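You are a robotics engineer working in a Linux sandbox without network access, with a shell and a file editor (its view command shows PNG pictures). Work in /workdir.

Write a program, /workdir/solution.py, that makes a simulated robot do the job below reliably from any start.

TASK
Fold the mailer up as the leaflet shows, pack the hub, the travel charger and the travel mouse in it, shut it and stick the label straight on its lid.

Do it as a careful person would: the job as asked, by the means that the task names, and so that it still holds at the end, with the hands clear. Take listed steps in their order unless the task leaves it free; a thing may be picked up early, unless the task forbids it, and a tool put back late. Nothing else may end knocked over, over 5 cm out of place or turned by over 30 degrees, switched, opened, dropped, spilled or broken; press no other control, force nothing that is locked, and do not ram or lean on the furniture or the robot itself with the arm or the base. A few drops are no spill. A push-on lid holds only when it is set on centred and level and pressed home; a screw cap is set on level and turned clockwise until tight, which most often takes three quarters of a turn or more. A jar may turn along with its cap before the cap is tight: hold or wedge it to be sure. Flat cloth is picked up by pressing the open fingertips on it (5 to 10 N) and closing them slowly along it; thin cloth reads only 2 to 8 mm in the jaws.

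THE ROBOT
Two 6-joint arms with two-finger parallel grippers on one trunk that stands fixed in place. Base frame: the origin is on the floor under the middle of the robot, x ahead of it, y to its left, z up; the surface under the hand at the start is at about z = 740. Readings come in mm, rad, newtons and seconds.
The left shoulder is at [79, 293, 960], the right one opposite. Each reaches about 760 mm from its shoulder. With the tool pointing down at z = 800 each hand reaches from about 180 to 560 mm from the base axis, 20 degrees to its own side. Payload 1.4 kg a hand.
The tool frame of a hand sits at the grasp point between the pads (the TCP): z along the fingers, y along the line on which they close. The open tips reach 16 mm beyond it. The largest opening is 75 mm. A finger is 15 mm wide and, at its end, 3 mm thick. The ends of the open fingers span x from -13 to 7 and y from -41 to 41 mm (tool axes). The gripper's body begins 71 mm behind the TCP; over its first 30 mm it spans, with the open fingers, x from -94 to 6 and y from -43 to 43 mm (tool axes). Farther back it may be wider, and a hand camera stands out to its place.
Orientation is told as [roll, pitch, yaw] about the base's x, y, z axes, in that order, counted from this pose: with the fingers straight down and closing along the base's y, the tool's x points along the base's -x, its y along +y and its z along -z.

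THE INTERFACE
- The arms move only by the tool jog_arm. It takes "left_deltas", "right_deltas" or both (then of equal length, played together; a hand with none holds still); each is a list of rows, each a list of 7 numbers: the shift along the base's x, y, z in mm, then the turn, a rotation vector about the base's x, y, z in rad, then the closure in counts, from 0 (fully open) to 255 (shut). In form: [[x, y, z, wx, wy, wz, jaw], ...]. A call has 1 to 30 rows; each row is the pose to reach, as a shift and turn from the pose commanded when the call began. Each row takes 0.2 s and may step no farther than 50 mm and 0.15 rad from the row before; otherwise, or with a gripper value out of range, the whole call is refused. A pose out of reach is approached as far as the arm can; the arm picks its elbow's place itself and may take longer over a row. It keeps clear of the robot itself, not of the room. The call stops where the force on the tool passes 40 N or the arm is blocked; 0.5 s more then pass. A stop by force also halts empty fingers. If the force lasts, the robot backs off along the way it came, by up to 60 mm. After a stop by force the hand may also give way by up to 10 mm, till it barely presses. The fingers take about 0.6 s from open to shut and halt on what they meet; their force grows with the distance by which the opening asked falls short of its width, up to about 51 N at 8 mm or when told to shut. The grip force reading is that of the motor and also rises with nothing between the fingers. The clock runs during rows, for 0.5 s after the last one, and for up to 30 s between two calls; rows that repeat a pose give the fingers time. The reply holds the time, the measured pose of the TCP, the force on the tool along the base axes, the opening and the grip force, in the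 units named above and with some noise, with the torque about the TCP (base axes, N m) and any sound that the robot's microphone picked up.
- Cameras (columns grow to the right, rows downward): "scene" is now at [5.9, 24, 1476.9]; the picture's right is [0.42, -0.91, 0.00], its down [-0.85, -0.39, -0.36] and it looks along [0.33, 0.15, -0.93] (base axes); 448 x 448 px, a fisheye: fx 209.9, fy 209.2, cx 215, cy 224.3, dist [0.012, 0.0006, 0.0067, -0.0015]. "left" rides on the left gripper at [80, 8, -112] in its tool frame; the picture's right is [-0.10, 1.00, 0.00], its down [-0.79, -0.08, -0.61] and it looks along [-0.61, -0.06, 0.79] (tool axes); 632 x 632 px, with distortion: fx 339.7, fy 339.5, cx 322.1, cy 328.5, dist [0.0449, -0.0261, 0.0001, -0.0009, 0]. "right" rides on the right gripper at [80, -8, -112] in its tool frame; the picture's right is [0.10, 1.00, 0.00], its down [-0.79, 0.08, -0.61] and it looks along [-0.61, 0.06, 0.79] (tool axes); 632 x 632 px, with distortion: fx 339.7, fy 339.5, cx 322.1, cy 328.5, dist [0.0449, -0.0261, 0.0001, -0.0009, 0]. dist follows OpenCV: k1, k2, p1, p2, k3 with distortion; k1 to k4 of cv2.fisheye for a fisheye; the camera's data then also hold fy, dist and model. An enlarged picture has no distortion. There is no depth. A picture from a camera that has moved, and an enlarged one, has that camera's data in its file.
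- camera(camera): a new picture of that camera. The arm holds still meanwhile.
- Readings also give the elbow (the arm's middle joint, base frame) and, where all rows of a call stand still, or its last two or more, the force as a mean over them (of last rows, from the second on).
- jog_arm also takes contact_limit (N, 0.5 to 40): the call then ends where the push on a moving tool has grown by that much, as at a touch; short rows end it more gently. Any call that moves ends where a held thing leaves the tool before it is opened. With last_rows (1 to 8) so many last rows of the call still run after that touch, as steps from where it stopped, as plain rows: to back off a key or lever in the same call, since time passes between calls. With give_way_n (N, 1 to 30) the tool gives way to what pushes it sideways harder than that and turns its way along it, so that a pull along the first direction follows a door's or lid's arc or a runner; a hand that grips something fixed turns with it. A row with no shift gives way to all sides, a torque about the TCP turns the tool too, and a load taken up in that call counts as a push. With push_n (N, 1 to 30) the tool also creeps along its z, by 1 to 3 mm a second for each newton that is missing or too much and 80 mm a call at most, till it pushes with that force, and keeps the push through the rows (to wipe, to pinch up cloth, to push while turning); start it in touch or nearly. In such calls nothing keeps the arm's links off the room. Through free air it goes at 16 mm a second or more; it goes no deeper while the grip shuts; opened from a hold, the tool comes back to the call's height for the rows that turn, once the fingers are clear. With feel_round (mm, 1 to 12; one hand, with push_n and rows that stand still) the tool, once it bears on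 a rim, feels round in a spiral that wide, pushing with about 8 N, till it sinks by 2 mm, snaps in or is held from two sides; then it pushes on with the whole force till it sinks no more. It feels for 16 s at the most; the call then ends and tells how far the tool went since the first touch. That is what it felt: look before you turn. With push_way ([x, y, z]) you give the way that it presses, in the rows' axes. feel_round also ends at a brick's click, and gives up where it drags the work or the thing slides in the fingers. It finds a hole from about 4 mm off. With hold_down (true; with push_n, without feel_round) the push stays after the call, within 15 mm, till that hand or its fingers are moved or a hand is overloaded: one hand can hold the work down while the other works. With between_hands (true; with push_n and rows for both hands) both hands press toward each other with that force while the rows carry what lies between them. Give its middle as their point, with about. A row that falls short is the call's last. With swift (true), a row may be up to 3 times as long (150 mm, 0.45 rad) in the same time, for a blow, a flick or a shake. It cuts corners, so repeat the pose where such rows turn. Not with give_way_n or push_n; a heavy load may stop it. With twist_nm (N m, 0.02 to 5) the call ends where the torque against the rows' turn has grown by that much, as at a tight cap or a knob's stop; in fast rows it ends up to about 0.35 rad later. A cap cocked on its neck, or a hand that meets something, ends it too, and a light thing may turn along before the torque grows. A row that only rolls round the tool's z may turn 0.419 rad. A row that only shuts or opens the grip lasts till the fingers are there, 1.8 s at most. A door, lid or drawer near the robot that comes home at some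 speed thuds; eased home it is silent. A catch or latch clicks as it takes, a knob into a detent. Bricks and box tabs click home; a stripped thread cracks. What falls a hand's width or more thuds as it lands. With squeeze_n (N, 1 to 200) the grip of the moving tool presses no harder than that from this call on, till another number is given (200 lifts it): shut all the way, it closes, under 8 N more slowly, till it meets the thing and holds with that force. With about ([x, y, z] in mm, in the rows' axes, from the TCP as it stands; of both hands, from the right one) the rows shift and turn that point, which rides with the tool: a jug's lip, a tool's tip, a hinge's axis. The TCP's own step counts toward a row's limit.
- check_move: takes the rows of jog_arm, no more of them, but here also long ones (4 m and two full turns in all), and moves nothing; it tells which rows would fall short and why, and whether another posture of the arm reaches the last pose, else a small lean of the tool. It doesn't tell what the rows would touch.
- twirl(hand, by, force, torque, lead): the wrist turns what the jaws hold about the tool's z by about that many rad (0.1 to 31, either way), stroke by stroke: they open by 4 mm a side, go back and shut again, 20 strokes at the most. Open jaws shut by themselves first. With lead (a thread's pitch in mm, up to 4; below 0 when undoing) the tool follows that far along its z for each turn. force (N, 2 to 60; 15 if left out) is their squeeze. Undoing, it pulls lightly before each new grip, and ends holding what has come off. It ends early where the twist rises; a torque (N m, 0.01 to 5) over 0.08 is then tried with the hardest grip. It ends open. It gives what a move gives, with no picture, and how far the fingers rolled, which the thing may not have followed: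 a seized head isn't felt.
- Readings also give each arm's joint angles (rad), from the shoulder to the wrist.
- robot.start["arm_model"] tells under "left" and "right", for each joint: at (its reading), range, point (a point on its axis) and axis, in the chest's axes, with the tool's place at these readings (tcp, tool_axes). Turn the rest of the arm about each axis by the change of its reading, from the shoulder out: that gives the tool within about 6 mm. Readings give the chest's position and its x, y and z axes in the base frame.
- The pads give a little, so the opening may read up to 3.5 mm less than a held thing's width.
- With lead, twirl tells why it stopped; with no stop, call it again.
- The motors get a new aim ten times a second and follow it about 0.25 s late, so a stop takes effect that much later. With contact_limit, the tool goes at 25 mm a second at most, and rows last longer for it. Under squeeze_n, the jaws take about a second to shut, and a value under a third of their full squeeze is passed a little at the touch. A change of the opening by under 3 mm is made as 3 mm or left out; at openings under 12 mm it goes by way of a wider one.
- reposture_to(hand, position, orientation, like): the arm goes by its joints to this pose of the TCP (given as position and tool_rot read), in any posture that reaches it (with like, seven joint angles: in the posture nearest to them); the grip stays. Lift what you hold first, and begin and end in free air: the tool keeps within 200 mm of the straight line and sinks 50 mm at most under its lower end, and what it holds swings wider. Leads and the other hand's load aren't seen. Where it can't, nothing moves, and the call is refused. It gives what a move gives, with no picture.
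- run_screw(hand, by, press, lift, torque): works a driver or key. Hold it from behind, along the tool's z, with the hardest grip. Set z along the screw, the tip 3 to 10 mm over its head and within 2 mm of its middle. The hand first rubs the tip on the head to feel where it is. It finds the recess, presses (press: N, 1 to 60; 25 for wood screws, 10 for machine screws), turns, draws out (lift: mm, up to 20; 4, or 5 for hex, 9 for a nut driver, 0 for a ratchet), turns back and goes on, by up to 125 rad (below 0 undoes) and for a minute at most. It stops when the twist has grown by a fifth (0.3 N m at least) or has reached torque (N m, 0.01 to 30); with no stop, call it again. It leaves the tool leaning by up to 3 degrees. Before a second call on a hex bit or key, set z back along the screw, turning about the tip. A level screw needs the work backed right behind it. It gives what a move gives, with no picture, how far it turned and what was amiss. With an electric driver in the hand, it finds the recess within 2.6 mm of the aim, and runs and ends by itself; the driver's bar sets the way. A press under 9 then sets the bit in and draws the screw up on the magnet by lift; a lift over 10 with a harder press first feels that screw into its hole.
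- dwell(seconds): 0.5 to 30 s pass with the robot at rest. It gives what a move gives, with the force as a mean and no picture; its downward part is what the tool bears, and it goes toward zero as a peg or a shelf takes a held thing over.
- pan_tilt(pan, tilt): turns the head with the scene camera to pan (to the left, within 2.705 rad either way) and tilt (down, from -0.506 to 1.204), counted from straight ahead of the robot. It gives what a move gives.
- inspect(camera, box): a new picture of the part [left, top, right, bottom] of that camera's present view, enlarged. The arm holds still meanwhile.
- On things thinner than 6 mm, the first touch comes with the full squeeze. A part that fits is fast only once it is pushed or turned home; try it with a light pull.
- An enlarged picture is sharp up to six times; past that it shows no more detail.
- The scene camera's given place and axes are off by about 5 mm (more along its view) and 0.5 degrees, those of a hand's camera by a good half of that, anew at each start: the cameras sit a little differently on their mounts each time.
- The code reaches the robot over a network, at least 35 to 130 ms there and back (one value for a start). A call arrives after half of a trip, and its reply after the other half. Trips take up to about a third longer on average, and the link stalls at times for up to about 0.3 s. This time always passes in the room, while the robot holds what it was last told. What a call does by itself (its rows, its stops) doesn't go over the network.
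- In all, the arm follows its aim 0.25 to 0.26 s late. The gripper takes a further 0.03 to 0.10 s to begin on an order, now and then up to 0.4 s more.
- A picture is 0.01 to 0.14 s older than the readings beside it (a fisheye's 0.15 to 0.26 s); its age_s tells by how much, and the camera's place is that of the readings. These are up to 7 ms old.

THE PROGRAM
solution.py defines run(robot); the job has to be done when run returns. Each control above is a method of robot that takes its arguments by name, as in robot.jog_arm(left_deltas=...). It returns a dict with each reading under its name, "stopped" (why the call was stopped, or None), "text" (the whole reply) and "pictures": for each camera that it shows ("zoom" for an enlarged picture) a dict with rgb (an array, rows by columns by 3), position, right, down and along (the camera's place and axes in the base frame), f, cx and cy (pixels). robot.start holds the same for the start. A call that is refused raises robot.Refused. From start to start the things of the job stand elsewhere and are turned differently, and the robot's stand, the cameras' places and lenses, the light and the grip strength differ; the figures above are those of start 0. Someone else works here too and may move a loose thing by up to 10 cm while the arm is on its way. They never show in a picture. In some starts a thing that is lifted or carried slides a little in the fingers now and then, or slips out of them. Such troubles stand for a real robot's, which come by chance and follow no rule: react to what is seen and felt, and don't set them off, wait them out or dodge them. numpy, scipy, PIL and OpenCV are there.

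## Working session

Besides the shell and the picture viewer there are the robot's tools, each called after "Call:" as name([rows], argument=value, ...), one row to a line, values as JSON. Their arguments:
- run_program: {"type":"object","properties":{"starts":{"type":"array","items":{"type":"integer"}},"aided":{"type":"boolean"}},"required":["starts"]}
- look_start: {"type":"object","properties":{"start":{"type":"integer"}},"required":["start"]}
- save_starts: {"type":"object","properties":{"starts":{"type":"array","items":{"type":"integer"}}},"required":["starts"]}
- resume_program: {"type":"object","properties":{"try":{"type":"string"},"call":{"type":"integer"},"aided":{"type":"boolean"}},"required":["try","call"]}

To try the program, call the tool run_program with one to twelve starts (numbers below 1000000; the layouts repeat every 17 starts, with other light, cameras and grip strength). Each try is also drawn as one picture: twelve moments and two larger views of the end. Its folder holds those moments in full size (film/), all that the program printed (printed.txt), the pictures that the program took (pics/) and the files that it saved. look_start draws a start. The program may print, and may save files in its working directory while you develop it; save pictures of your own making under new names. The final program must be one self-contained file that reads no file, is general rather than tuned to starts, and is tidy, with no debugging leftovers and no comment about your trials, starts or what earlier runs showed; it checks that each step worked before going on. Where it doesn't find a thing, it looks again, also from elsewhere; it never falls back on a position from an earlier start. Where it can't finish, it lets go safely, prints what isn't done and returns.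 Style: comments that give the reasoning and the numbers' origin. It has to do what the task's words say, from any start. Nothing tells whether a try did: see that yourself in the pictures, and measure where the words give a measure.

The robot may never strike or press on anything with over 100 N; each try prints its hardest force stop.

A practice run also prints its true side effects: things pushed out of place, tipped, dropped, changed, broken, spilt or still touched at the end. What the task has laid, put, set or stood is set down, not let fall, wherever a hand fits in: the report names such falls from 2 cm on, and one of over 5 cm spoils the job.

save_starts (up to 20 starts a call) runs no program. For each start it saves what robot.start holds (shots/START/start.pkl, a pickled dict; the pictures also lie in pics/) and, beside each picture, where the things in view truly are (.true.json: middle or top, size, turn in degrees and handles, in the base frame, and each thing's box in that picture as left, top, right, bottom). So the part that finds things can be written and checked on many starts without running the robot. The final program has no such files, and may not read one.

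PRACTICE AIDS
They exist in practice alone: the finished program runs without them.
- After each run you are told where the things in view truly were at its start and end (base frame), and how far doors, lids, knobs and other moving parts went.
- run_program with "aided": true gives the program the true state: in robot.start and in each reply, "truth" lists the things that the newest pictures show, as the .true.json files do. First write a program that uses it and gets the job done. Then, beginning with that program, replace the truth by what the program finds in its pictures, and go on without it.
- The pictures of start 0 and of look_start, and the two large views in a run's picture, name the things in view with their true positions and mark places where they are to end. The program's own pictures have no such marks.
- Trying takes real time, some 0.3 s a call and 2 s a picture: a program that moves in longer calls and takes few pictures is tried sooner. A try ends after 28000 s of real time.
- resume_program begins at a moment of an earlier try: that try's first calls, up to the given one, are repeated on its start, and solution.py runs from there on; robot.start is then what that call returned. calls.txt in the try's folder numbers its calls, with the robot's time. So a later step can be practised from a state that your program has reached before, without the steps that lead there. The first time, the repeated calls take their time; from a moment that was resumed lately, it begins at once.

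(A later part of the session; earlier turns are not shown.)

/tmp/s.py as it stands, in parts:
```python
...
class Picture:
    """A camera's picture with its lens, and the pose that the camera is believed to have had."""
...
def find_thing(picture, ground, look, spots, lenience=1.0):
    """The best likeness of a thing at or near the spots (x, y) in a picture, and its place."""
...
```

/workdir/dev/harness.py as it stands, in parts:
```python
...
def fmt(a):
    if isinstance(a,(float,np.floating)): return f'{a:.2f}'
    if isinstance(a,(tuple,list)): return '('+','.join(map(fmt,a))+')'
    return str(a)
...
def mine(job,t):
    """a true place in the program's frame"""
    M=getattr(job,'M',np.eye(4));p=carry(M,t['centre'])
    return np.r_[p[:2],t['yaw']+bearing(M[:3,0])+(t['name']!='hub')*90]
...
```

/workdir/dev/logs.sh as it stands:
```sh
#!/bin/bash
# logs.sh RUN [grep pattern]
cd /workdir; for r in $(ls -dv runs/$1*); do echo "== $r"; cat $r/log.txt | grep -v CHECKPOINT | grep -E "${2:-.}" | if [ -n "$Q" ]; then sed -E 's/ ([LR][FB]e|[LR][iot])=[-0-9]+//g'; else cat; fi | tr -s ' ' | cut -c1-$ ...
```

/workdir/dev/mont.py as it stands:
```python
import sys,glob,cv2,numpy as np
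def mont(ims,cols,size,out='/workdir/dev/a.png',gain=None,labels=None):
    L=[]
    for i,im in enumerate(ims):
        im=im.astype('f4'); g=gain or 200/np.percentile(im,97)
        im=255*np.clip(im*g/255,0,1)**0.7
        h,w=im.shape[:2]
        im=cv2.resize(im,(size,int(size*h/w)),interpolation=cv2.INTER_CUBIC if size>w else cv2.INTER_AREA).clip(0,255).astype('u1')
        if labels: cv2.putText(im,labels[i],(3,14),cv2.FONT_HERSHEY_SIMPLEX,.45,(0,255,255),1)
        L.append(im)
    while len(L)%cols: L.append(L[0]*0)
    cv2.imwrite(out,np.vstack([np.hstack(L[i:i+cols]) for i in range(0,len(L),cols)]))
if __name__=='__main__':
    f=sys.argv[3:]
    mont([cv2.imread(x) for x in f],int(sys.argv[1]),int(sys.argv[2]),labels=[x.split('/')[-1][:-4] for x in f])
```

```bash
cd /workdir && cat src/e_pack.py && sed -n 1,110p src/d_sight.py
```

```text
# ---------------------------------------------------------------- the goods

# For each thing: the hand that packs it, that hand's lean along it and roll about it, its heading in the
# box, and the places where it passes the rim, lands and is pushed to. Lean and roll keep the hand off the
# upright lid. The tuck flap needs 8 mm inside the front wall, and there are only 12 behind hub and charger
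# and 15 behind the mouse; so these are pushed up against the back wall, with a few mm to spare for errors.
Berth = namedtuple("Berth", "side lean roll heading entry landing place")
BERTHS = {
    "hub": Berth(LEFT, 22, 18, -90, (12, -26), (32, -42), (33, -42)),
    "travel charger": Berth(RIGHT, 24, 0, 0, (-14, -40), (-26, -43), (-6, -43)),
    "travel mouse": Berth(LEFT, 32, 0, 0, (0, 42), (0, 46), (10, 46))}
LANDING_ERRORS = np.array([(0, 0, 0), (-8, 0, 6), (-8, 0, -6), (8, 0, 0)])     # of a thing that is put aside
GRIP_HEIGHT = 3.0                   # of the fingers' lowest corner over what a thing lies on


def grasp(name, place, lean, skew=0.0, roll=0.0):
    """The pose of a hand that holds a thing across its width, leant along it and rolled about it."""
    height = GRIP_HEIGHT + 6 * sin(lean) + (LOOKS[name][1] + 16) / 2 * abs(sin(roll))
    return on_table(*place) @ pose([0, 0, height], about(UP, skew) @ about([1, 0, 0], roll) @ hand(0, lean))


def above(target):
    """From here the hand's camera sees a thing between the open fingers."""
    return pose(25 * UP) @ target @ pose([0, 0, -45])


class Packer(Mover):
    """Taking the goods up and setting them down."""

    def choose_grasp(self, name, place, packing):
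        """(cost, arm, the thing's place with the heading that the hand takes, lean, skew, roll)."""
        heights, best = self.heights_but(name), (np.inf,)
        if packing:
            ways = [(0, BERTHS[name].side, BERTHS[name].lean, 0, 0)]
        else:
            # Far things can only be taken askew or rolled; they then turn as the jaws shut.
            skews = (0, 20, -20, 35, -35) if name == "hub" else (0, 15, -15)
            rolls = (0,) if name == "travel mouse" else (0, 10, -10)        # a raised finger slips off its dome
            ways = sorted((abs(lean - 20) / 5 + abs(skew) / 2 + abs(roll) + 60 * (side != BERTHS[name].side),
                           side, lean, skew, roll)
                          for side in SIDES for lean in (0, 20, 40) for skew in skews for roll in rolls)
        for cost, side, *way in ways:
            for flip in (0, 180) if cost < best[0] else ():
                arm, turned = self.arms[side], place + [0, 0, flip]
                target = grasp(name, turned, *way)
                total = cost + 25 * (hindrance(arm, target, LOOKS[name][1] + 4, heights)
                                     + hindrance(arm, above(target), FULL_OPENING, heights))
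                if total < best[0]:
                    best = (total, arm, turned, *way)
        return best

    def sight(self, arm, name):
        """Look at a thing with the hand's camera and correct its place. Returns False if it has been moved away."""
        picture, place = self.look_from(arm), self.things[name]
        ground = table_colour(picture, footprint(name, place, 22 + LOOKS[name][2] * 0.8))
        spots = place[:2] + np.mgrid[-24:25:4, -24:25:4].reshape(2, -1).T
        score, found = find_thing(picture, ground, LOOKS[name], spots, HAND_LENIENCE)
        trace(self, "sight", picture, name, score, None if found is None else found - place)
        if score < LIKELY or np.linalg.norm(found[:2] - place[:2]) > 22:
            return False
        # A small difference may come from the slanted view, so the head's view still counts for a third. A large
        # one is the error of an arm at full stretch, which its own camera shares, so that is followed.
        off = np.r_[found[:2] - place[:2], wrap(found[2] - place[2], 180)]
        self.things[name] = place + off - np.clip(0.35 * off, -2, 2)
        return True

    def holds(self, arm, name):
        return -8 < arm.gap - LOOKS[name][1] < 8

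    def pick(self, name, packing):
        """Take a thing up. Returns the hand and its lean, or None if that didn't work."""
        cost, *choice = self.choose_grasp(name, self.things[name], packing)
        self.expect(cost < np.inf, f"the {name} is out of reach")
        arm, place, lean, skew, roll = choice
        view = above(grasp(name, place, lean, skew, roll))
        joints = arm.posture(view)
        self.rise(arm)
        self.play({arm: arm.swing(arm.solve(pose(35 * UP) @ view, joints)[0], FULL_OPENING)})
        plan = arm.swing(joints)
        self.play({arm: plan + plan[-1:] * 2})
        self.settle(arm)
        if not self.sight(arm, name):
            return None
        place = np.r_[self.things[name][:2], place[2] + wrap(self.things[name][2] - place[2], 180)]
        target, opening = grasp(name, place, lean, skew, roll), min(FULL_OPENING, LOOKS[name][1] + 18 + abs(skew) / 2)
        # Of the 9 mm that each finger has to spare, 4 are given up to keep off a near neighbour.
        room = distances(self.heights_but(name))[cells(carry(target, np.outer(SIDES, [0, opening / 2, 0])))].clip(4, 16)
        target = target @ pose([0, (room[0] - room[1]) / 3, 0])
        self.move(arm, [pose(30 * UP) @ target], 70, opening=opening)
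        if self.lower(arm, target):
            self.move(arm, [target] * 6, opening=0, squeeze_n=25)
            trace(self, "gripped", arm)
            if self.holds(arm, name):
                self.move(arm, [pose(12 * UP) @ target, pose(25 * UP) @ target @ pose([0, 0, -25])], 70)
            if self.holds(arm, name):
                return arm, lean
        self.release(arm, opening, pose(35 * UP) @ target, above(target))
        return None

    def lower(self, arm, target):
        """Go down the last bit to a pose. Returns False where the thing, slid in the fingers, lands early."""
        for height in (7, 0):
            self.move(arm, [pose(height * UP) @ target], 40)
            if arm.tip[2, 3] - arm.aim[2, 3] > 6:
                self.move(arm, [arm.tip], 40)
                return False
        return True

    def release(self, arm, opening, *away):
        self.move(arm, [arm.aim] * 3, opening=min(opening, FULL_OPENING), squeeze_n=200)
        self.move(arm, away, 100)

    def set_aside(self, name, needed):
        """Put a thing down outside the cells needed, turned so that it can be taken for packing."""
        for _ in range(4):
            place = self.things[name]
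            if not np.any(needed & patch(footprint(name, place))) and self.choose_grasp(name, place, True)[0] < 30:
                return
            held = self.pick(name, False)
            if held:
                arm, lean = held
                self.things[name] = self.free_spot(name, arm, lean, needed)
                target = grasp(name, self.things[name], lean)
                self.bring(arm, target)
                self.move(arm, [pose(14 * UP) @ target], 70)
                self.lower(arm, target)
                self.release(arm, LOOKS[name][1] + 16, pose(30 * UP) @ target)
            self.seek(name)
            if held and np.linalg.norm(self.things[name][:2] - target[:2, 3]) < 15 and arm.side == BERTHS[name].side:
                return

    def bring(self, arm, target):
        """Carry a thing to above a pose, no higher than what stands on the way asks for."""
        low = [arm.tip_at(step[0])[:3, 3] for step in arm.swing(arm.posture(pose(45 * UP) @ target))]
        height = max(45, 5 + cv2.dilate(self.heights, disc(50))[cells(low[2:-2] or low)].max())
        self.rise(arm, height=height + GRIP_HEIGHT)
        self.play({arm: arm.swing(arm.solve(pose(height * UP) @ target, arm.posture(pose(45 * UP) @ target))[0])})

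    def free_spot(self, name, arm, lean, needed):
        packer, heights = self.arms[BERTHS[name].side], self.heights_but(name)
        spots = self.spots[0][::5]
        out = spots - packer.points[0, :2]
        places = np.concatenate([np.c_[spots, bearing(out.T) + turned] for turned in (0, 40, -40)])
        corners = placed(places, edge_points(footprint(name, (0, 0, 0)), 20)[0])
        room = np.min([distances(needed)[cells(corners)] - 12, distances(heights)[cells(corners)] - 30,
                       corners[..., 0] - self.edge - 25], axis=(0, 2))
        cost = np.linalg.norm(places[:, :2] - self.things[name][:2], axis=1) + 20 * np.maximum(0, -room)
        reach = np.linalg.norm(places[:, :2] - arm.points[0, :2], axis=1)
        for place in places[np.argsort(cost + 1000 * (reach > 530))]:
            target = grasp(name, place, lean)
            if all(self.choose_grasp(name, place + off, True)[0] == 0 for off in LANDING_ERRORS) and not any(
                    hindrance(arm, at, FULL_OPENING, heights) for at in (target, pose(45 * UP) @ target)):
                return place
        raise Stuck(f"there is no room to put the {name} aside")

    def filled(self):
        """The area of what isn't card in the box, as far as the head sees over the front wall."""
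        self.park(*self.arms.values())
        self.survey("lid")
        points = carry(self.box, grid(np.arange(-34, 51, 2), np.arange(-88, 89, 2), 19))
        picture = self.look(points)
        return 4 * np.sum(picture.sample(brownness(picture, self.ground), points) <= 0)

    def pack(self, name):
        """Bring a thing in over the side wall and set it on the tray's floor; if it gets lost, find it again."""
        berth, arm, before = BERTHS[name], self.arms[BERTHS[name].side], self.filled()

        def at(x, y, z):
            tilted = pose([x, y, CARD + z + LOOKS[name][1] / 2 * sin(berth.roll)],
                          about(UP, berth.heading) @ about([1, 0, 0], berth.roll))
            return self.box @ tilted @ invert(on_table(0, 0, 0)) @ grasp(name, (0, 0, 0), berth.lean)
        for _ in range(5):
            self.set_aside(name, patch(placed(self.place, rectangle(-110, 110, -170, 170))))
            if self.pick(name, True):
                self.bring(arm, at(0, arm.side * 230, -CARD))
                self.survey("lid")
                over, entry, home = at(-20, berth.entry[1], 70), at(*berth.entry, 62), at(*berth.place, 0)
                self.move(arm, [at(0, arm.side * 200, 70), at(-20, arm.side * 150, 70), over, entry], 120)
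                self.settle(arm)
                trace(self, "over", arm)
                if self.holds(arm, name):
                    self.move(arm, [at(*berth.entry, 40), at(*berth.landing, 26), at(*berth.landing, 14)], 40)
                    self.lower(arm, blend(at(*berth.landing, 0), home, 0.5))
                    self.move(arm, [pose((arm.aim - home)[:3, 3] * UP) @ home], 30)
                    trace(self, "down", arm)
                    self.release(arm, arm.gap + 9, at(*berth.place, 26), entry, pose(20 * UP) @ over)
                self.stand_by(arm)
            # The least that shows of a thing is the charger's 2000 square mm.
            if self.filled() > before + 900:
                del self.things[name]
                return
            self.seek(name)
        raise Stuck(f"the {name} doesn't get into the box")


# ---------------------------------------------------------------- the things on the table

# Length, width, heights of the rim that faces the camera and of the far one, and how square the
# outline is (2 would be an ellipse); then light and the two tints over those of the table.
LOOKS = {
    "hub": (105, 34, 2, 17, 50, (-0.03, -0.08, -0.03)),
    "travel charger": (64, 44, 2, 19, 50, (0.35, -0.04, -0.02)),
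    "travel mouse": (95, 55, 10, 10, 2.5, (-0.70, -0.48, -0.18)),
    "label": (91, 102, 75, 75, 50, (0.44, -0.04, -0.02))}
FEEDER = rectangle(-46, 98, -60, 60)        # with the label on it, from the label's middle
GOODS = ("hub", "travel charger", "travel mouse")
GOODS_HEIGHT = 23.0
LOW, TALL = 45.0, 82.0              # heights allowed for a small thing that has to stay, and for a large one
SURE, LIKELY = 0.35, 0.22           # a thing in plain view has a likeness of 0.4 to 0.7
HAND_LENIENCE = 1.6                 # a hand shades what its camera sees, so colours vary this much more


def footprint(name, place, margin=0.0):
    x, y = np.array(LOOKS[name][:2]) / 2 + margin
    return placed(place, rectangle(-x, x, -y, y))


def colours(picture, blur=0.8):
    logs = picture.logs(blur)
    return np.dstack([logs[..., 1], tints(logs)])


def disc(radius):
    return cv2.getStructuringElement(cv2.MORPH_ELLIPSE, (2 * int(radius / CELL) + 1,) * 2)


def cells(points):
    """The indices of the table's map for points."""
    at = ((np.asarray(points)[..., :2] - [MAP_X[0], MAP_Y[0]]) / CELL).round().astype(int)
    return tuple(np.moveaxis(at.clip(0, [len(MAP_X) - 1, len(MAP_Y) - 1]), -1, 0))


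def patch(corners):
    """The cells of the map within a polygon."""
    return cv2.fillPoly(np.zeros((len(MAP_X), len(MAP_Y)), np.uint8), [np.int32(np.c_[cells(corners)[::-1]])], 1)


def placed(places, points):
    """Points (x, y) of a thing, for each of many places (x, y, heading) of it."""
    places = np.asarray(places, float)[..., None, :]
    x, y, c, s = *np.transpose(points)[:2], cos(places[..., 2]), sin(places[..., 2])
    return np.stack([places[..., 0] + c * x - s * y, places[..., 1] + s * x + c * y], -1)


def likeness(picture, image, look, spread, places, probe):
    """From 0 to 1 for each place: has it the thing's colour, with a step within probe mm of all four sides?"""
    length, width, low, high, power, colour = look

    def at(points, z):
        flat = placed(places, points)
        return np.nan_to_num(picture.sample(image, np.dstack([flat, TABLE_Z + z + 0 * flat[..., 0]])), nan=9)
    t = np.linspace(-0.8, 0.8, 8)
    bulge = (1 - abs(t) ** power) ** (1 / power)
    rim = np.r_[np.c_[bulge, t], np.c_[-bulge, t], np.c_[t, bulge], np.c_[t, -bulge]] * [length / 2, width / 2]
    out = np.repeat([(1, 0), (-1, 0), (0, 1), (0, -1)], 8, 0)
    facing = np.sum((picture.frame[:2, 3] - placed(places, rim)) * placed(places * [0, 0, 1], out), -1) > 0
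    outmost, sides = np.where(facing, low, high), 0
    for z, share in ((outmost, 0.6), (high, 0.4)):
        step = (at(rim + probe * out, z) - at(rim - probe * out, z)).clip(-1, 1)
        step /= np.linalg.norm(step, axis=-1, keepdims=True) + (0.3 if low > 50 else 0.12)
        # Along a true side the steps are alike, so they are averaged with their signs.
        sides += share * np.linalg.norm(step.reshape(-1, 8, 4, 3).mean(2), axis=-1)
    inside = at(np.r_[0.35 * rim[::4], 0.75 * rim[1::3]], high)
    off = np.sum(((inside - colour) / spread) ** 2, -1)
    near, far = at(rim + 10 * out, outmost), at(rim + 16 * out, outmost)
    # Behind the label lies the black top of its feeder; round the goods the ground is plain.
    setting = far[:, :8, 0] < -0.5 if low > 50 else np.linalg.norm(near - far, axis=-1) < 0.2
    return sides.prod(1) ** 0.125 * np.exp(-off ** 2).mean(1) * setting.mean(1)


def find_thing(picture, ground, look, spots, lenience=1.0):
    """The best likeness of a thing at or near the spots (x, y) in a picture, and its place."""
    image = (colours(picture) - ground).astype(np.float32)
    spread = lenience * ([0.3, 0.15, 0.07] + np.abs(look[5]) / 4)
    # Only spots of its colour are tried, and only those with an edge in every direction.
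    rough = cv2.morphologyEx(image[..., 0], cv2.MORPH_GRADIENT, np.ones((5, 5)))
    tops = np.c_[spots, np.full(len(spots), TABLE_Z + look[3])][:, None]
    tops = tops[np.all(abs(picture.sample(cv2.blur(image, (9, 9)), tops)[:, 0] - look[5]) < spread, -1)]
    rays = np.arange(12, look[0] * 0.75, 2)[:, None] * [[[cos(a), sin(a), 0]] for a in range(0, 360, 60)]
    edged = picture.sample(rough, tops[:, None] + rays).max(-1) > 0.05
    spots = tops[edged.sum(1) >= 5, 0, :2]
    best = (0.0, None)
    if not len(spots):
        return best
    places = np.array([np.c_[spots, np.full(len(spots), heading)] for heading in range(-90, 90, 9)])
    scores = np.concatenate([likeness(picture, image, look, spread, row, 4.0) for row in places])
    around = np.mgrid[-2:3, -2:3, -2:3].reshape(3, -1).T
    for place in places.reshape(-1, 3)[np.argsort(-scores)[:4]]:
        for step, probe in ((2.5, 2.5), (1.0, 1.5), (0.4, 1.2)):
            scores = likeness(picture, image, look, spread, place + step * around, probe)
            place = place + step * around[scores.argmax()]
        if scores.max() > best[0]:
            best = (scores.max(), place)
    return best


def map_table(pictures, blank):
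    """The colour of the table, and the cells in which it is bare all the way to the blank."""
    points = grid(MAP_X, MAP_Y, TABLE_Z)
    layers = np.full(points.shape[:2] + (4,), np.nan, np.float32)
    for picture in pictures:
        image = colours(picture, 1.5)
        rough = cv2.morphologyEx(image[..., 0], cv2.MORPH_GRADIENT, np.ones((5, 5)))
```

```bash
cd /workdir && for f in runs/{08,09,10,11}*_start*/log.txt; do awk -v f=$f '/^--- /{s=$2} /left the tool/&&(s==1||s==7||s==8||s==9||s==12){print f,"stage",s,substr($0,1,60)}' $f; done; grep -l -- "--- 10" runs/*/log.txt | wc -l; grep -h -E "^\[[0-9]+\] (over|down):" runs/1[01]*/log.txt | grep -E "g(3|4|5)[0-9]\.[0-9]$" | wc -l; sed -n '350,362p' runs/117_start143/calls.txt | cut -c1-200; python dev/mont.py 3 600 runs/117_start143/snaps/0355_survey.png runs/117_start143/snaps/0364_survey.png runs/117_start143/snaps/0407_trouble.png; sed -n 120,232p src/e_bench.py
```

```text
runs/086_start10/log.txt stage 1    # 82 stopped in row 4 (left hand): the held thing left th
runs/086_start10/log.txt stage 1    # 105 stopped in row 4 (left hand): the held thing left t
runs/086_start10/log.txt stage 1    # 127 stopped in row 4 (left hand): the held thing left t
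runs/086_start11/log.txt stage 8    # 365 stopped in row 4 (right hand): the held thing left 
runs/086_start9/log.txt stage 1    # 120 stopped in row 12 (left hand): the held thing left 
runs/086_start9/log.txt stage 1    # 149 stopped in row 1 (left hand): the held thing left t
runs/090_start55/log.txt stage 12    # 476 stopped in row 17 (right hand): the held thing left
runs/102_start103/log.txt stage 1    # 218 stopped in row 1 (right hand): the held thing left 
runs/102_start103/log.txt stage 1    # 257 stopped in row 4 (right hand): the held thing left 
runs/102_start114/log.txt stage 12    # 634 stopped in row 13 (right hand): the held thing left
runs/102_start115/log.txt stage 9    # 461 stopped in row 4 (left hand): the held thing left t
runs/105_start107/log.txt stage 1    # 139 stopped in row 4 (left hand): the held thing left t
runs/107_start131/log.txt stage 1    # 207 stopped in row 4 (right hand): the held thing left 
runs/107_start131/log.txt stage 8    # 524 stopped in row 9 (right hand): the held thing left 
runs/117_start137/log.txt stage 1    # 178 stopped in row 4 (right hand): the held thing left 
runs/117_start138/log.txt stage 12    # 700 stopped in row 14 (right hand): the held thing left
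runs/117_start139/log.txt stage 1    # 257 stopped in row 10 (right hand): the held thing left
runs/117_start143/log.txt stage 7    # 356 stopped in row 6 (left hand): the held thing left t
runs/117_start144/log.txt stage 12    # 617 stopped in row 7 (right hand): the held thing left 
76
313
350 562.4 s jog_arm
351 563.2 s jog_arm
352 566.0 s jog_arm
353 567.4 s jog_arm
354 570.6 s jog_arm
355 570.6 s inspect
356 573.1 s jog_arm
357 573.8 s reposture_to
358 574.6 s reposture_to
359 577.2 s jog_arm
360 578.2 s jog_arm
361 579.0 s jog_arm
362 582.9 s jog_arm
                # If the blank was moved meanwhile, the pictures don't belong together.
                if self.find_blank() < 2 and len(arm.sightings) >= 6:
                    break
            else:
                raise Stuck(f"the {arm.name} arm can't be gauged")

    def measure_edge(self):
        """The robot's own plate hides a near edge from the head, so the hand that will work there looks."""
        arm = self.arms[RIGHT]
        for y in (-150, -250, -50):
            self.edge = find_edge(self.look_down(arm, [330, y, 130], 80))
            if self.edge is not None:
                return self.park(arm)
        raise Stuck("the table's edge can't be found")

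    def tiles(self):
        """Enlarged pictures from the head that together show the table within the arms' reach."""
        return [self.look(grid([x - 150, x + 150], [y - 170, y + 170], TABLE_Z))
                for x in (330, 600) for y in (390, 130, -130, -420)]

    def views(self, tiles=None):
        """Ever new sets of (picture, the table's colour in it, lenience), each with the likeness that will do."""
        # Parked arms hide the table's ends, so they then swing farther out or in.
        for swung, enough in ((0.0, SURE), (-0.6, SURE), (0.4, LIKELY)):
            if swung or not tiles:
                self.rise(*self.arms.values())
                self.play({arm: arm.swing(PARKED + [swung, 0, 0, 0, 0, 0]) for arm in self.arms.values()})
                tiles = self.tiles()
            yield [(tile, self.ground, 1.0) for tile in tiles], enough
        # What the lid or the feeder hides from the head, a hand sees from above.
        pictures = []
        for arm in self.arms.values():
            pictures += [self.look_down(arm, [x, arm.side * y, 200]) for x, y in [(300, 420), (400, 330), (300, 240)]]
            self.park(arm)
        yield [(picture, table_colour(picture, picture.frame[:2, 3] + rectangle(50, 200, -150, 150)), HAND_LENIENCE)
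               for picture in pictures], SURE

    def look_down(self, arm, place, yaw=0.0):
        """A picture from a hand that stands still at a place over the table."""
        plan = arm.swing(arm.posture(pose(TABLE_Z * UP + place, hand(yaw, 10))), FULL_OPENING)
        self.play({arm: plan + plan[-1:] * 3})
        return self.look_from(arm)

    def seek(self, name, tiles=None):
        """Find a thing anywhere on the table but where the others lie."""
        best, spots = (0.0, None), self.spots[name == "label"]
        for other, place in self.things.items():
            if other != name:
                spots = spots[np.linalg.norm(spots - place[:2], axis=1) > (70 if other == "label" else 30)]
        for views, enough in self.views(tiles):
            finds = [find_thing(picture, ground, LOOKS[name], spots, lenience) for picture, ground, lenience in views]
            best = max(best, *finds, key=lambda found: found[0])
            if best[0] > enough:
                self.things[name] = best[1]
                trace(self, "seek", name, best)
                return
        raise Stuck(f"the {name} can't be found")

    def chart(self):
        """Find the label and the goods, and map what else stands on the table."""
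        pictures, free = self.tiles(), patch(placed(self.place, OUTLINE))
        self.ground, bare = map_table(pictures, free)
        free |= bare
        points = grid(MAP_X, MAP_Y, TABLE_Z)[..., :2]
        reach = np.min([np.linalg.norm(points - arm.points[0, :2], axis=-1) for arm in self.arms.values()], 0)
        # Goods have mostly table round them, unlike the drawings on the leaflet and the print on the label.
        ring = disc(76) - np.pad(disc(60), 4)
        around = cv2.filter2D(np.float32(free), -1, ring / ring.sum())
        self.spots = points[(around > 0.45) & (reach < 620)], points[reach < 680]
        for name in ("label",) + GOODS[::-1]:
            self.seek(name, pictures)
        eye = self.head.frame[:3, 3]
        for name in GOODS:
            foot = footprint(name, self.things[name], 8)
            hidden = eye[:2] + (foot - eye[:2]) * (1 + GOODS_HEIGHT / (eye[2] - TABLE_Z))
            free |= patch(foot) | patch(hidden)
        free[MAP_X < max(self.edge + 12, 200)] = 1      # up to 200 the robot's plate hides the table
        fixed = cv2.morphologyEx(1 - free, cv2.MORPH_OPEN, disc(12))
        _, parts, stats, _ = cv2.connectedComponentsWithStats(fixed)
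        small = stats[parts, cv2.CC_STAT_AREA] * CELL ** 2 < 100 ** 2
        feeder = patch(placed(self.things["label"], FEEDER))
        self.heights = np.maximum(fixed * np.where(small, LOW, TALL), TALL * feeder)

    def heights_but(self, name=None):
        """The map of heights with the goods in it but one, a little widened."""
        heights = self.heights
        for other in set(GOODS) & set(self.things) - {name}:
            heights = np.maximum(heights, (GOODS_HEIGHT + 5) * patch(footprint(other, self.things[other])))
        return cv2.dilate(heights, disc(4))

    def locate(self):
        """Look for the mailer in the shape that it has by now; returns how far it has moved."""
        if not self.folds:
            return self.find_blank()
        if self.folds["back"] < 75:
            return self.survey(*(name for name in ("floor", "back") if name in self.folds))
        unlatched = [side for side in SIDES if 0 < self.folds.get(("inner", side), 0) < 90]
        return self.survey("lid", *((name, side) for side in unlatched for name in ("outer", "rim")))

    def survey(self, *loose):
        """Measure the mailer's place, and the angles of the panels named; returns how far it has moved."""
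        before, folds = self.place, self.folds
        for margin in (40, 160, 40, 40):
            frames = panel_frames(self.box, folds)
            corners = np.vstack([carry(frames[name], np.pad(PANELS[name][3], ((0, 0), (0, 1)))) for name in PANELS])
            picture = self.look(np.r_[corners + [margin, margin, 0], corners - [margin, margin, 0]])
            brown = brownness(picture, self.ground, self.edge, self.arms.values())
            last, (self.place, self.folds, covered) = self.place, fit_mailer(picture, brown, self.place, folds, loose)
            trace(self, "survey", picture, loose, covered)
            # The label covers a third of what is seen of the shut box.
            if margin < 100 and covered > 0.55 and np.linalg.norm(shift(last, self.place) * [1, 1, 3]) < 25:
                return np.linalg.norm(shift(before, self.place) * [1, 1, 2])
        raise Stuck("the mailer isn't to be seen as it should be")
```

View /workdir/dev/a.png

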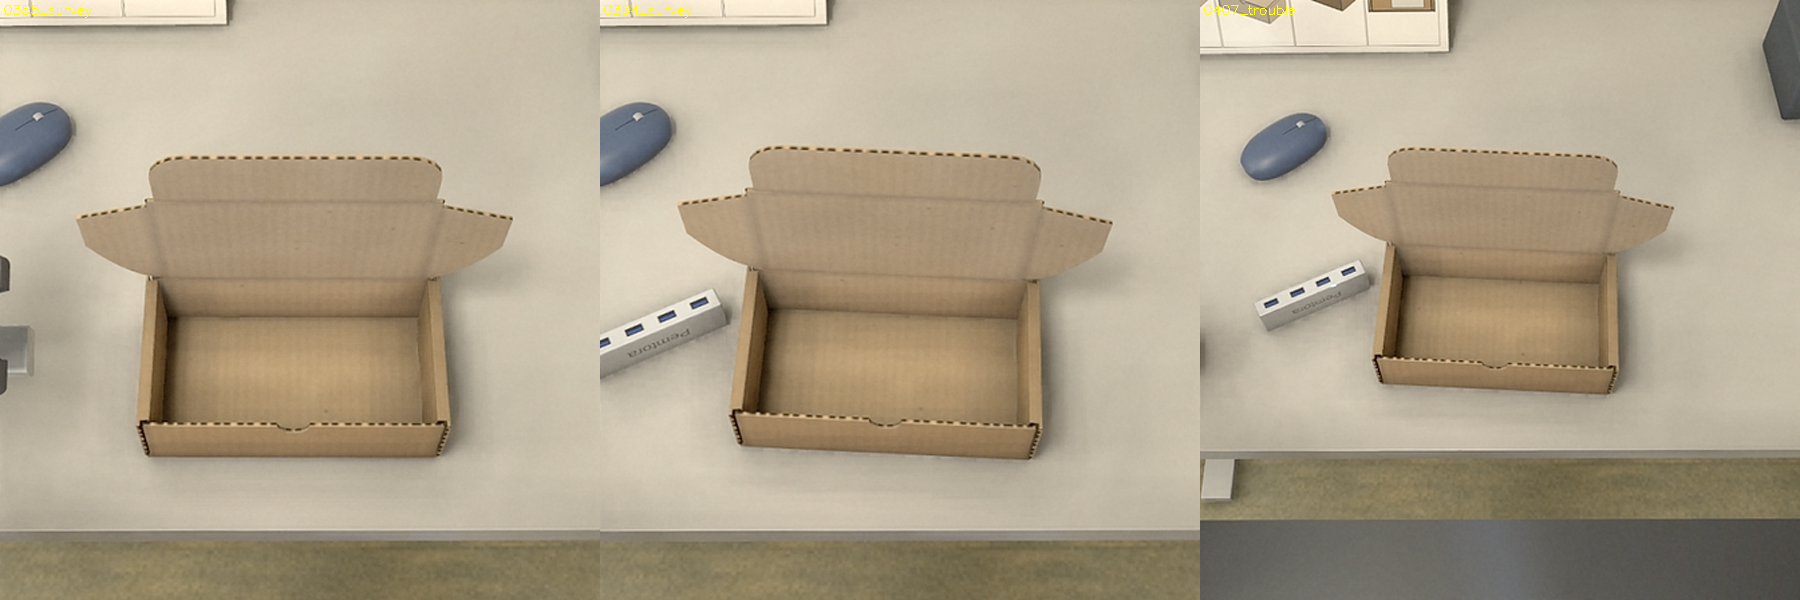

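```bash
cd /workdir && for s in 138 144; do Q=1 W=170 dev/logs.sh 117_start$s | sed -n '/--- 12/,$p' | sed -E 's/ (B|F|Lw|Rw|lid|tuck)[=~][-0-9]+//g' | grep -v survey | tail -12; done; for s in 137 139; do Q=1 W=150 dev/logs.sh 117_start$s | sed -n '/--- 1 /,/--- 2/p' | grep -A4 -B2 "left the"; done; sed -n '/def clear_front/,/^    def [a-z_]*(self.*$/p' src/g_shut.py | head -40
```

```text
[669] note (-1,0,55,15.00) [395. -10. 15.]
[689] note (-1,0,55,15.00) [398. -8.5 15.2]
[693] sight label 0.37 [ 1.4 -1.5 0. ] err[ 0.2 -0.5 0.3]
[699] pinched: box 404,-6,741 h15 | r off [ 1.2 1.8 -0.4] F [-2 1 0] g0.2
 # 700 stopped in row 14 (right hand): the held thing left the tool; the commanded pose is now the measured one
[703] peeled: box 404,-6,741 h15 | r off [2.2 1.5 0.3] F [-1 0 0] g0.0
[710] label 1.00 -1.50 0.99 true [ 12. -20.8 105. ] 5.0
[712] laid: box 404,-6,741 h15 | r off [0. 1.3 1.9] F [0 0 2] g0.0
[716] out: box 404,-6,741 h15 | r off [0.9 0.9 1.9] F [ 2 0 -3] g10.1 | l off [-1.3 1.4 4.7] F [ 2 4 14] g0.0
[735] stuck: box 402,-1,741 h15
[738] label [ 1.9 -19.1 -0.6] 0.91 true [ 0.2 -18.7 60. ] -1.0
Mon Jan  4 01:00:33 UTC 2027
[610] note (-1,0,55,15.00) [373.5 6. 26.2]
[614] sight label 0.43 [-1.1 0. 0. ] err[-0.5 0.2 0.3]
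 # 617 stopped in row 7 (right hand): the held thing left the tool; the commanded pose is now the measured one
[622] pinched: box 376,10,741 h26 | r off [ 1.5 1. -0.5] F [-3 1 2] g0.2
[623] peeled: box 376,10,741 h26 | r off [ 1.5 -0.9 -1.9] F [-1 1 -1] g0.2
[628] label 5.50 -5.00 1.00 true [ 15.9 -26.7 101. ] 1.0
[631] label 0.50 -1.00 1.00 true [ 11.9 -25.8 105. ] 5.0
[633] laid: box 376,10,741 h26 | r off [ 1.6 -2.4 -0.4] F [0 0 2] g0.2
[638] out: box 376,10,741 h26 | r off [ 2.7 -0.3 -0.1] F [ 1 1 -2] g8.4 | l off [-1.4 1.7 4.3] F [-1 4 12] g0.0
[657] stuck: box 376,10,741 h26
[660] label [ 6.9 -26.6 -2.2] 0.93 true [ 4.7 -26.8 60. ] -1.0
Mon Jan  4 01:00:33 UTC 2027
[173] sight travel charger 0.65 [-0.4 -1.1 -0.5] err[ 0. 1. -0.4]
[177] gripped: box 419,37,741 h-1 B~0 F~-0 | r off [-1.4 0. 0.7] F [0 0 0] g43.7
 # 178 stopped in row 4 (right hand): the held thing left the tool; the commanded pose is now the measured one
[193] seek travel charger (0.72,[ 344.4 -252.4 67.3]) err[0.7 2.1 0.2]
[196] sight travel charger 0.72 [-1. -1.5 0.1] err[-0.3 0.6 0.3]
[200] gripped: box 419,37,741 h-1 B~0 F~-0 | r off [-0.2 0.9 0.7] F [0 0 2] g43.5
[217] seek travel charger (0.71,[ 418.9 -327.4 -44.6]) err[1.1 1. 0.3]
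[251] sight travel charger 0.71 [ 0. -1.1 0.2] err[-0.1 -0.1 0.7]
[255] gripped: box 315,-21,741 h5 B~0 F~-0 | r off [0.8 1.5 0.1] F [0 0 0] g43.9
 # 257 stopped in row 10 (right hand): the held thing left the tool; the commanded pose is now the measured one
[275] seek travel charger (0.66,[ 294.1 -383.5 -94.4]) err[-0.1 0.5 -0.8]
[280] sight hub 0.50 [2.3 1.5 0. ] err[ 2.1 -0.4 0.5]
[284] gripped: box 315,-21,741 h5 B~0 F~-0 | l off [-2.5 0.5 -0.1] F [0 0 1] g33.5
[301] seek hub (0.41,[420.4 342.5 -31.4]) err[ 3.1 -2.3 0.2]
    def clear_front(self):
        """Within 6 mm of the front wall the charger would stop the tuck flap; if so, a fingertip drags it back."""
        arm, top = self.arms[RIGHT], CARD + GOODS_HEIGHT
        for _ in range(3):
            points = carry(self.box, grid(np.arange(-52, 26), np.arange(-62, -23), top))
            picture = self.look(points)
            light = np.percentile(picture.sample(picture.logs()[..., 2], points), 88, axis=1)
            trace(self, "note", "charger", picture, np.sum(light > np.median(light) - 0.25))
            # The wall hides the 14 mm behind it from the head, so of the white top's 64 mm at least 56 are to show.
            if np.sum(light > np.median(light) - 0.25) >= 56:
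                return
            self.stand_by(arm)
            way = [(-25, -160, 60), (-20, -38, 55), (-14, -38, 12), (-14, -38, 2), (4, -38, 2), (0, -38, 12)]
            steps = [((x, y, top + z), hand(0, 28)) for x, y, z in way]
            self.stroke(arm, steps[:3], 120)
            self.settle(arm)
            self.stroke(arm, steps[3:], 30, [(0, 0, -4), (2, 0, -4), (0, 0, 0)])
            trace(self, "pushed", arm)
            self.stroke(arm, steps[1::-1], 120)
            self.stand_by(arm)
            self.survey("lid")

    def tuck_in(self):
```

```bash
cd /workdir && python dev/mont.py 3 520 runs/117_start137/snaps/0196_sight.png runs/117_start143/snaps/0348_sight.png $(ls runs/117_start137/snaps/*_note.png | head -1); cat dev/t75.py | head -30; sed -n 110,135p src/d_sight.py
```

```text
import sys;sys.path.insert(0,'/workdir/dev')
from harness import *
r=sys.argv[1];n0=int(sys.argv[2])
for f in sorted(glob.glob(f'runs/{r}/snaps/*survey.pkl')):
    n=int(os.path.basename(f)[:4])
    if n<n0: continue
    T={t['name']:t for t in pickle.load(open(f,'rb'))['truth']};b=T['mailer'];B=invert(on_table(*b['centre'][:2],b['yaw']+90))
    print(n,b['centre'],b['yaw']+90,*[f"{g[-5:]} {carry(B,T[g]['centre']).round()} t{T[g]['tilt']}" for g in GOODS if g in T and abs(carry(B,T[g]['centre'])[1])<100])
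        rough = cv2.morphologyEx(image[..., 0], cv2.MORPH_GRADIENT, np.ones((5, 5)))
        seen = picture.sample(np.dstack([image, rough]), points)
        layers = np.where(np.isnan(seen[..., :1]), layers, seen)
    ring = cv2.dilate(blank, disc(40)) > cv2.dilate(blank, disc(12))
    ground = np.nanmedian(layers[ring, :3], 0)
    plain = (layers[..., 3] < 0.09) & np.all(abs(layers[..., :3] - ground) < [0.6, 0.14, 0.07], -1)
    _, parts = cv2.connectedComponents(cv2.morphologyEx(np.uint8(plain), cv2.MORPH_OPEN, disc(8)), connectivity=4)
    bare = np.isin(parts, parts[ring]) & (parts > 0)
    return ground, bare.astype(np.uint8)


def find_edge(picture):
    """The x of the table's front edge from a hand's camera over it: the floor beyond is darker."""
    xs, y = np.arange(130, picture.frame[0, 3] + 10), picture.frame[1, 3]
    blue = picture.sample(picture.logs(), grid(xs, np.arange(y - 200, y + 200, 2.0), TABLE_Z))[..., 2]
    rise = np.nan_to_num(blue[2:] - blue[:-2]).clip(-0.4, 0.4).mean(1)
    return xs[rise.argmax() + 1] if rise.max() > 0.06 else None


# ---------------------------------------------------------------- the mailer as it is folded

def arm_balls(arm):
    """Balls (middle, radius) that cover an arm with its hand."""
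    joints, tip = arm.chain(arm.joints)[1], arm.tip
    balls = [(middle, 50) for i in (1, 2, 3) for middle in np.linspace(joints[i], joints[i + 1], 6)]
    return balls + [(carry(tip, ball[:3]), ball[3]) for ball in [
```

View /workdir/dev/a.png

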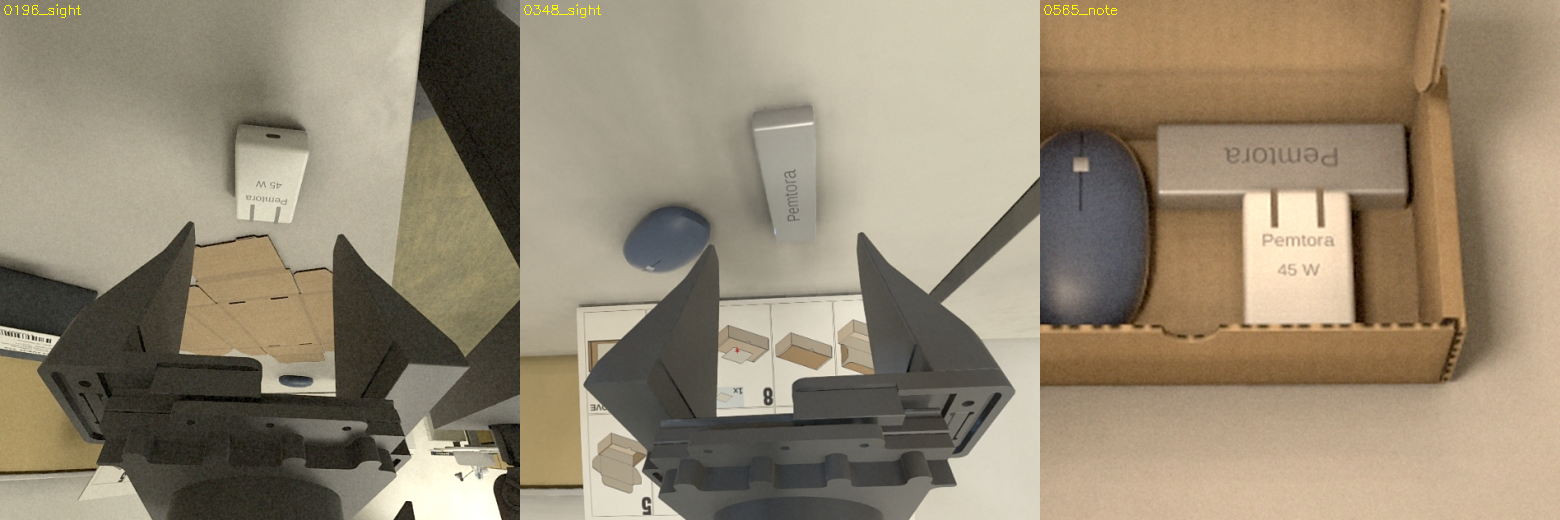

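```bash
cd /workdir && cat > dev/t80.py <<'EOF'
import sys;sys.path.insert(0,'/workdir/dev')
from harness import *
def load(f):
    d=pickle.load(open(f[:-4]+'.pkl','rb'));return Picture({**d['data'],'rgb':cv2.imread(f[:-4]+'.png')[...,::-1].copy()},d['frame']),d
def jobof(run): 
    j=pickle.load(open(sorted(glob.glob(f'/workdir/ck/{run}_*'),key=os.path.getmtime)[0],'rb'))[0];return j
H,C=LOOKS['hub'][5],LOOKS['travel charger'][5]
EL={'hub':[LOOKS['hub'],(105,17,2,33,50,H)],'travel charger':[LOOKS['travel charger'],(64,22,2,41,50,C),(44,22,2,61,50,C)]}
if __name__=='__main__':
  for f in sys.argv[1:]:
    p,d=load(f);j=jobof(f.split('/')[1])
    for n,ls in EL.items():
        t=[t for t in d['truth'] if t['name']==n]
        print(f.split('/')[1],os.path.basename(f),n,t and (mine(j,t[0]),t[0]['tilt']),*[fmt(find_thing(p,j.ground,l,j.spots[0])) for l in ls])
EOF
python dev/t80.py runs/117_start143/snaps/0407_trouble.png $(ls runs/117_start1{36,37,39,40,45,47,50}/snaps/*_tipped.png) | tr -s ' '
```

```text
117_start143 0407_trouble.png hub (array([389.4, 166.7, 116. ]), 90) (0.17,[411.6 145. -41.4]) (0.31,[388. 165.9 -63.1])
117_start143 0407_trouble.png travel charger (array([ 300.4, -413.3, -54. ]), 0) (0.13,[542.1 137.5 -82.4]) (0.18,[383. 162.9 -63.6]) (0.18,[672.6 218. 18. ])
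117_start136 0185_tipped.png hub (array([413.2, 401.9, -14. ]), 0) (0.28,[429.9 193.9 -34.5]) (0.37,[348. 98.5 -37.5])
117_start136 0185_tipped.png travel charger (array([ 341. , -391.1, 22. ]), 0) (0.18,[544. 293. -51.4]) (0.28,[528. 284.6 -28.6]) (0.27,[526.5 262. 41.5])
117_start137 0282_tipped.png hub (array([ 553.9, 259.8, -143.9]), 0) (0.41,[553.9 258.2 37.2]) (0.35,[546.9 246.1 36.2])
117_start137 0282_tipped.png travel charger (array([ 417.8, -328.4, -44.9]), 0) (0.17,[ 540. -191.6 -55.8]) (0.31,[446.3 -99.6 23.4]) (0.28,[441.1 -93. 17.5])
117_start139 0326_tipped.png hub (array([417.3, 344.8, 148.4]), 0) (0.23,[422.1 181.4 -31. ]) (0.22,[421. 180.4 -35. ])
117_start139 0326_tipped.png travel charger (array([ 294.2, -384. , 86.4]), 0) (0.25,[574.1 252.7 -0.6]) (0.24,[516. 273. -29.4]) (0.27,[512. 251. 42.1])
117_start140 0179_tipped.png hub (array([ 482.7, 423.7, -163.8]), 0) (0.16,[ 519.4 -216. 25.9]) (0.23,[ 512. -217.5 23.5])
117_start140 0179_tipped.png travel charger (array([ 375.2, -388.6, -80.8]), 0) (0.17,[ 537. -189. -59.]) (0.34,[ 442.5 -101.1 22.8]) (0.32,[440.6 -93.1 20.9])
117_start145 0184_tipped.png hub (array([ 479.3, 408. , -112.7]), 0) (0.27,[424. 178. -35.6]) (0.34,[348. 87.6 -39.1])
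117_start145 0184_tipped.png travel charger (array([ 332.8, -504.2, 67.3]), 0) (0.20,[535.4 274.5 -51. ]) (0.24,[514.2 262.9 -59. ]) (0.27,[517.5 243.6 41.7])
117_start147 0176_tipped.png hub (array([480.3, 328.8, 4.5]), 0) (0.26,[513.9 178.9 -24.4]) (0.26,[444. 78.4 -24.5])
117_start147 0176_tipped.png travel charger (array([ 318.6, -461.5, 74.5]), 0) (0.18,[644. 275. 0.7]) (0.25,[595. 276. -41.]) (0.23,[600.1 258.5 51. ])
117_start150 0188_tipped.png hub (array([ 422.8, 346.7, -171.9]), 0) (0.26,[307.4 175.5 -77.6]) (0.27,[302.5 174.5 -81. ])
117_start150 0188_tipped.png travel charger (array([ 475.6, -397.2, 126.1]), 0) (0.22,[343.6 201. -31.4]) (0.25,[512. 242.9 -29.5]) (0.32,[505.5 219.1 41. ])
```

```bash
cd /workdir && grep -n -A3 "class Stuck" src/*.py; grep -n "self.pick(\|self.holds(\|gap > 20\|self.sight(" src/*.py; grep -n -A14 "def rise" src/e_bench.py; grep -n -A6 "def park" src/e_bench.py
```

```text
src/a_base.py:34:class Stuck(Exception):
src/a_base.py-35-    """A step did not work."""
src/a_base.py-36-
src/a_base.py-37-
src/e_move.py:111:                if arm.opening == 0 and arm.gap > 20:       # goods are set down first
src/e_pack.py:84:        if not self.sight(arm, name):
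src/e_pack.py:95:            if self.holds(arm, name):
src/e_pack.py:97:            if self.holds(arm, name):
src/e_pack.py:121:            held = self.pick(name, False)
src/e_pack.py:176:            if self.pick(name, True):
src/e_pack.py:183:                if self.holds(arm, name):
src/h_label.py:51:        self.expect(self.sight(arm, "label"), "the label isn't where it was")
36:    def rise(self, *arms, height=100.0):
37-        """Lift hands over the things on the table; those that are far out come nearer as they rise."""
38-        plans = {}
39-        for arm in arms:
40-            lack, way = TABLE_Z + height - arm.aim[2, 3], (arm.points[0] - arm.aim[:3, 3]) * [1, 1, 0]
41-            for nearer in (0, 0.4, 1) if lack > 5 else ():
42-                target = pose(lack * (UP + nearer * unit(way))) @ arm.aim
43-                if arm.solve(target, arm.goal)[1] < 1:
44-                    plans[arm] = arm.along([target], 180)
45-                    break
46-        if plans:
47-            self.play(plans)
48-
49-    def overview(self):
50-        return self.look(grid(MAP_X[[15, -1]], MAP_Y[[15, -5]], TABLE_Z))
32:    def park(self, *arms):
33-        self.rise(*arms)
34-        self.play({arm: arm.swing(PARKED, FULL_OPENING) for arm in arms})
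35-
36-    def rise(self, *arms, height=100.0):
37-        """Lift hands over the things on the table; those that are far out come nearer as they rise."""
38-        plans = {}
```

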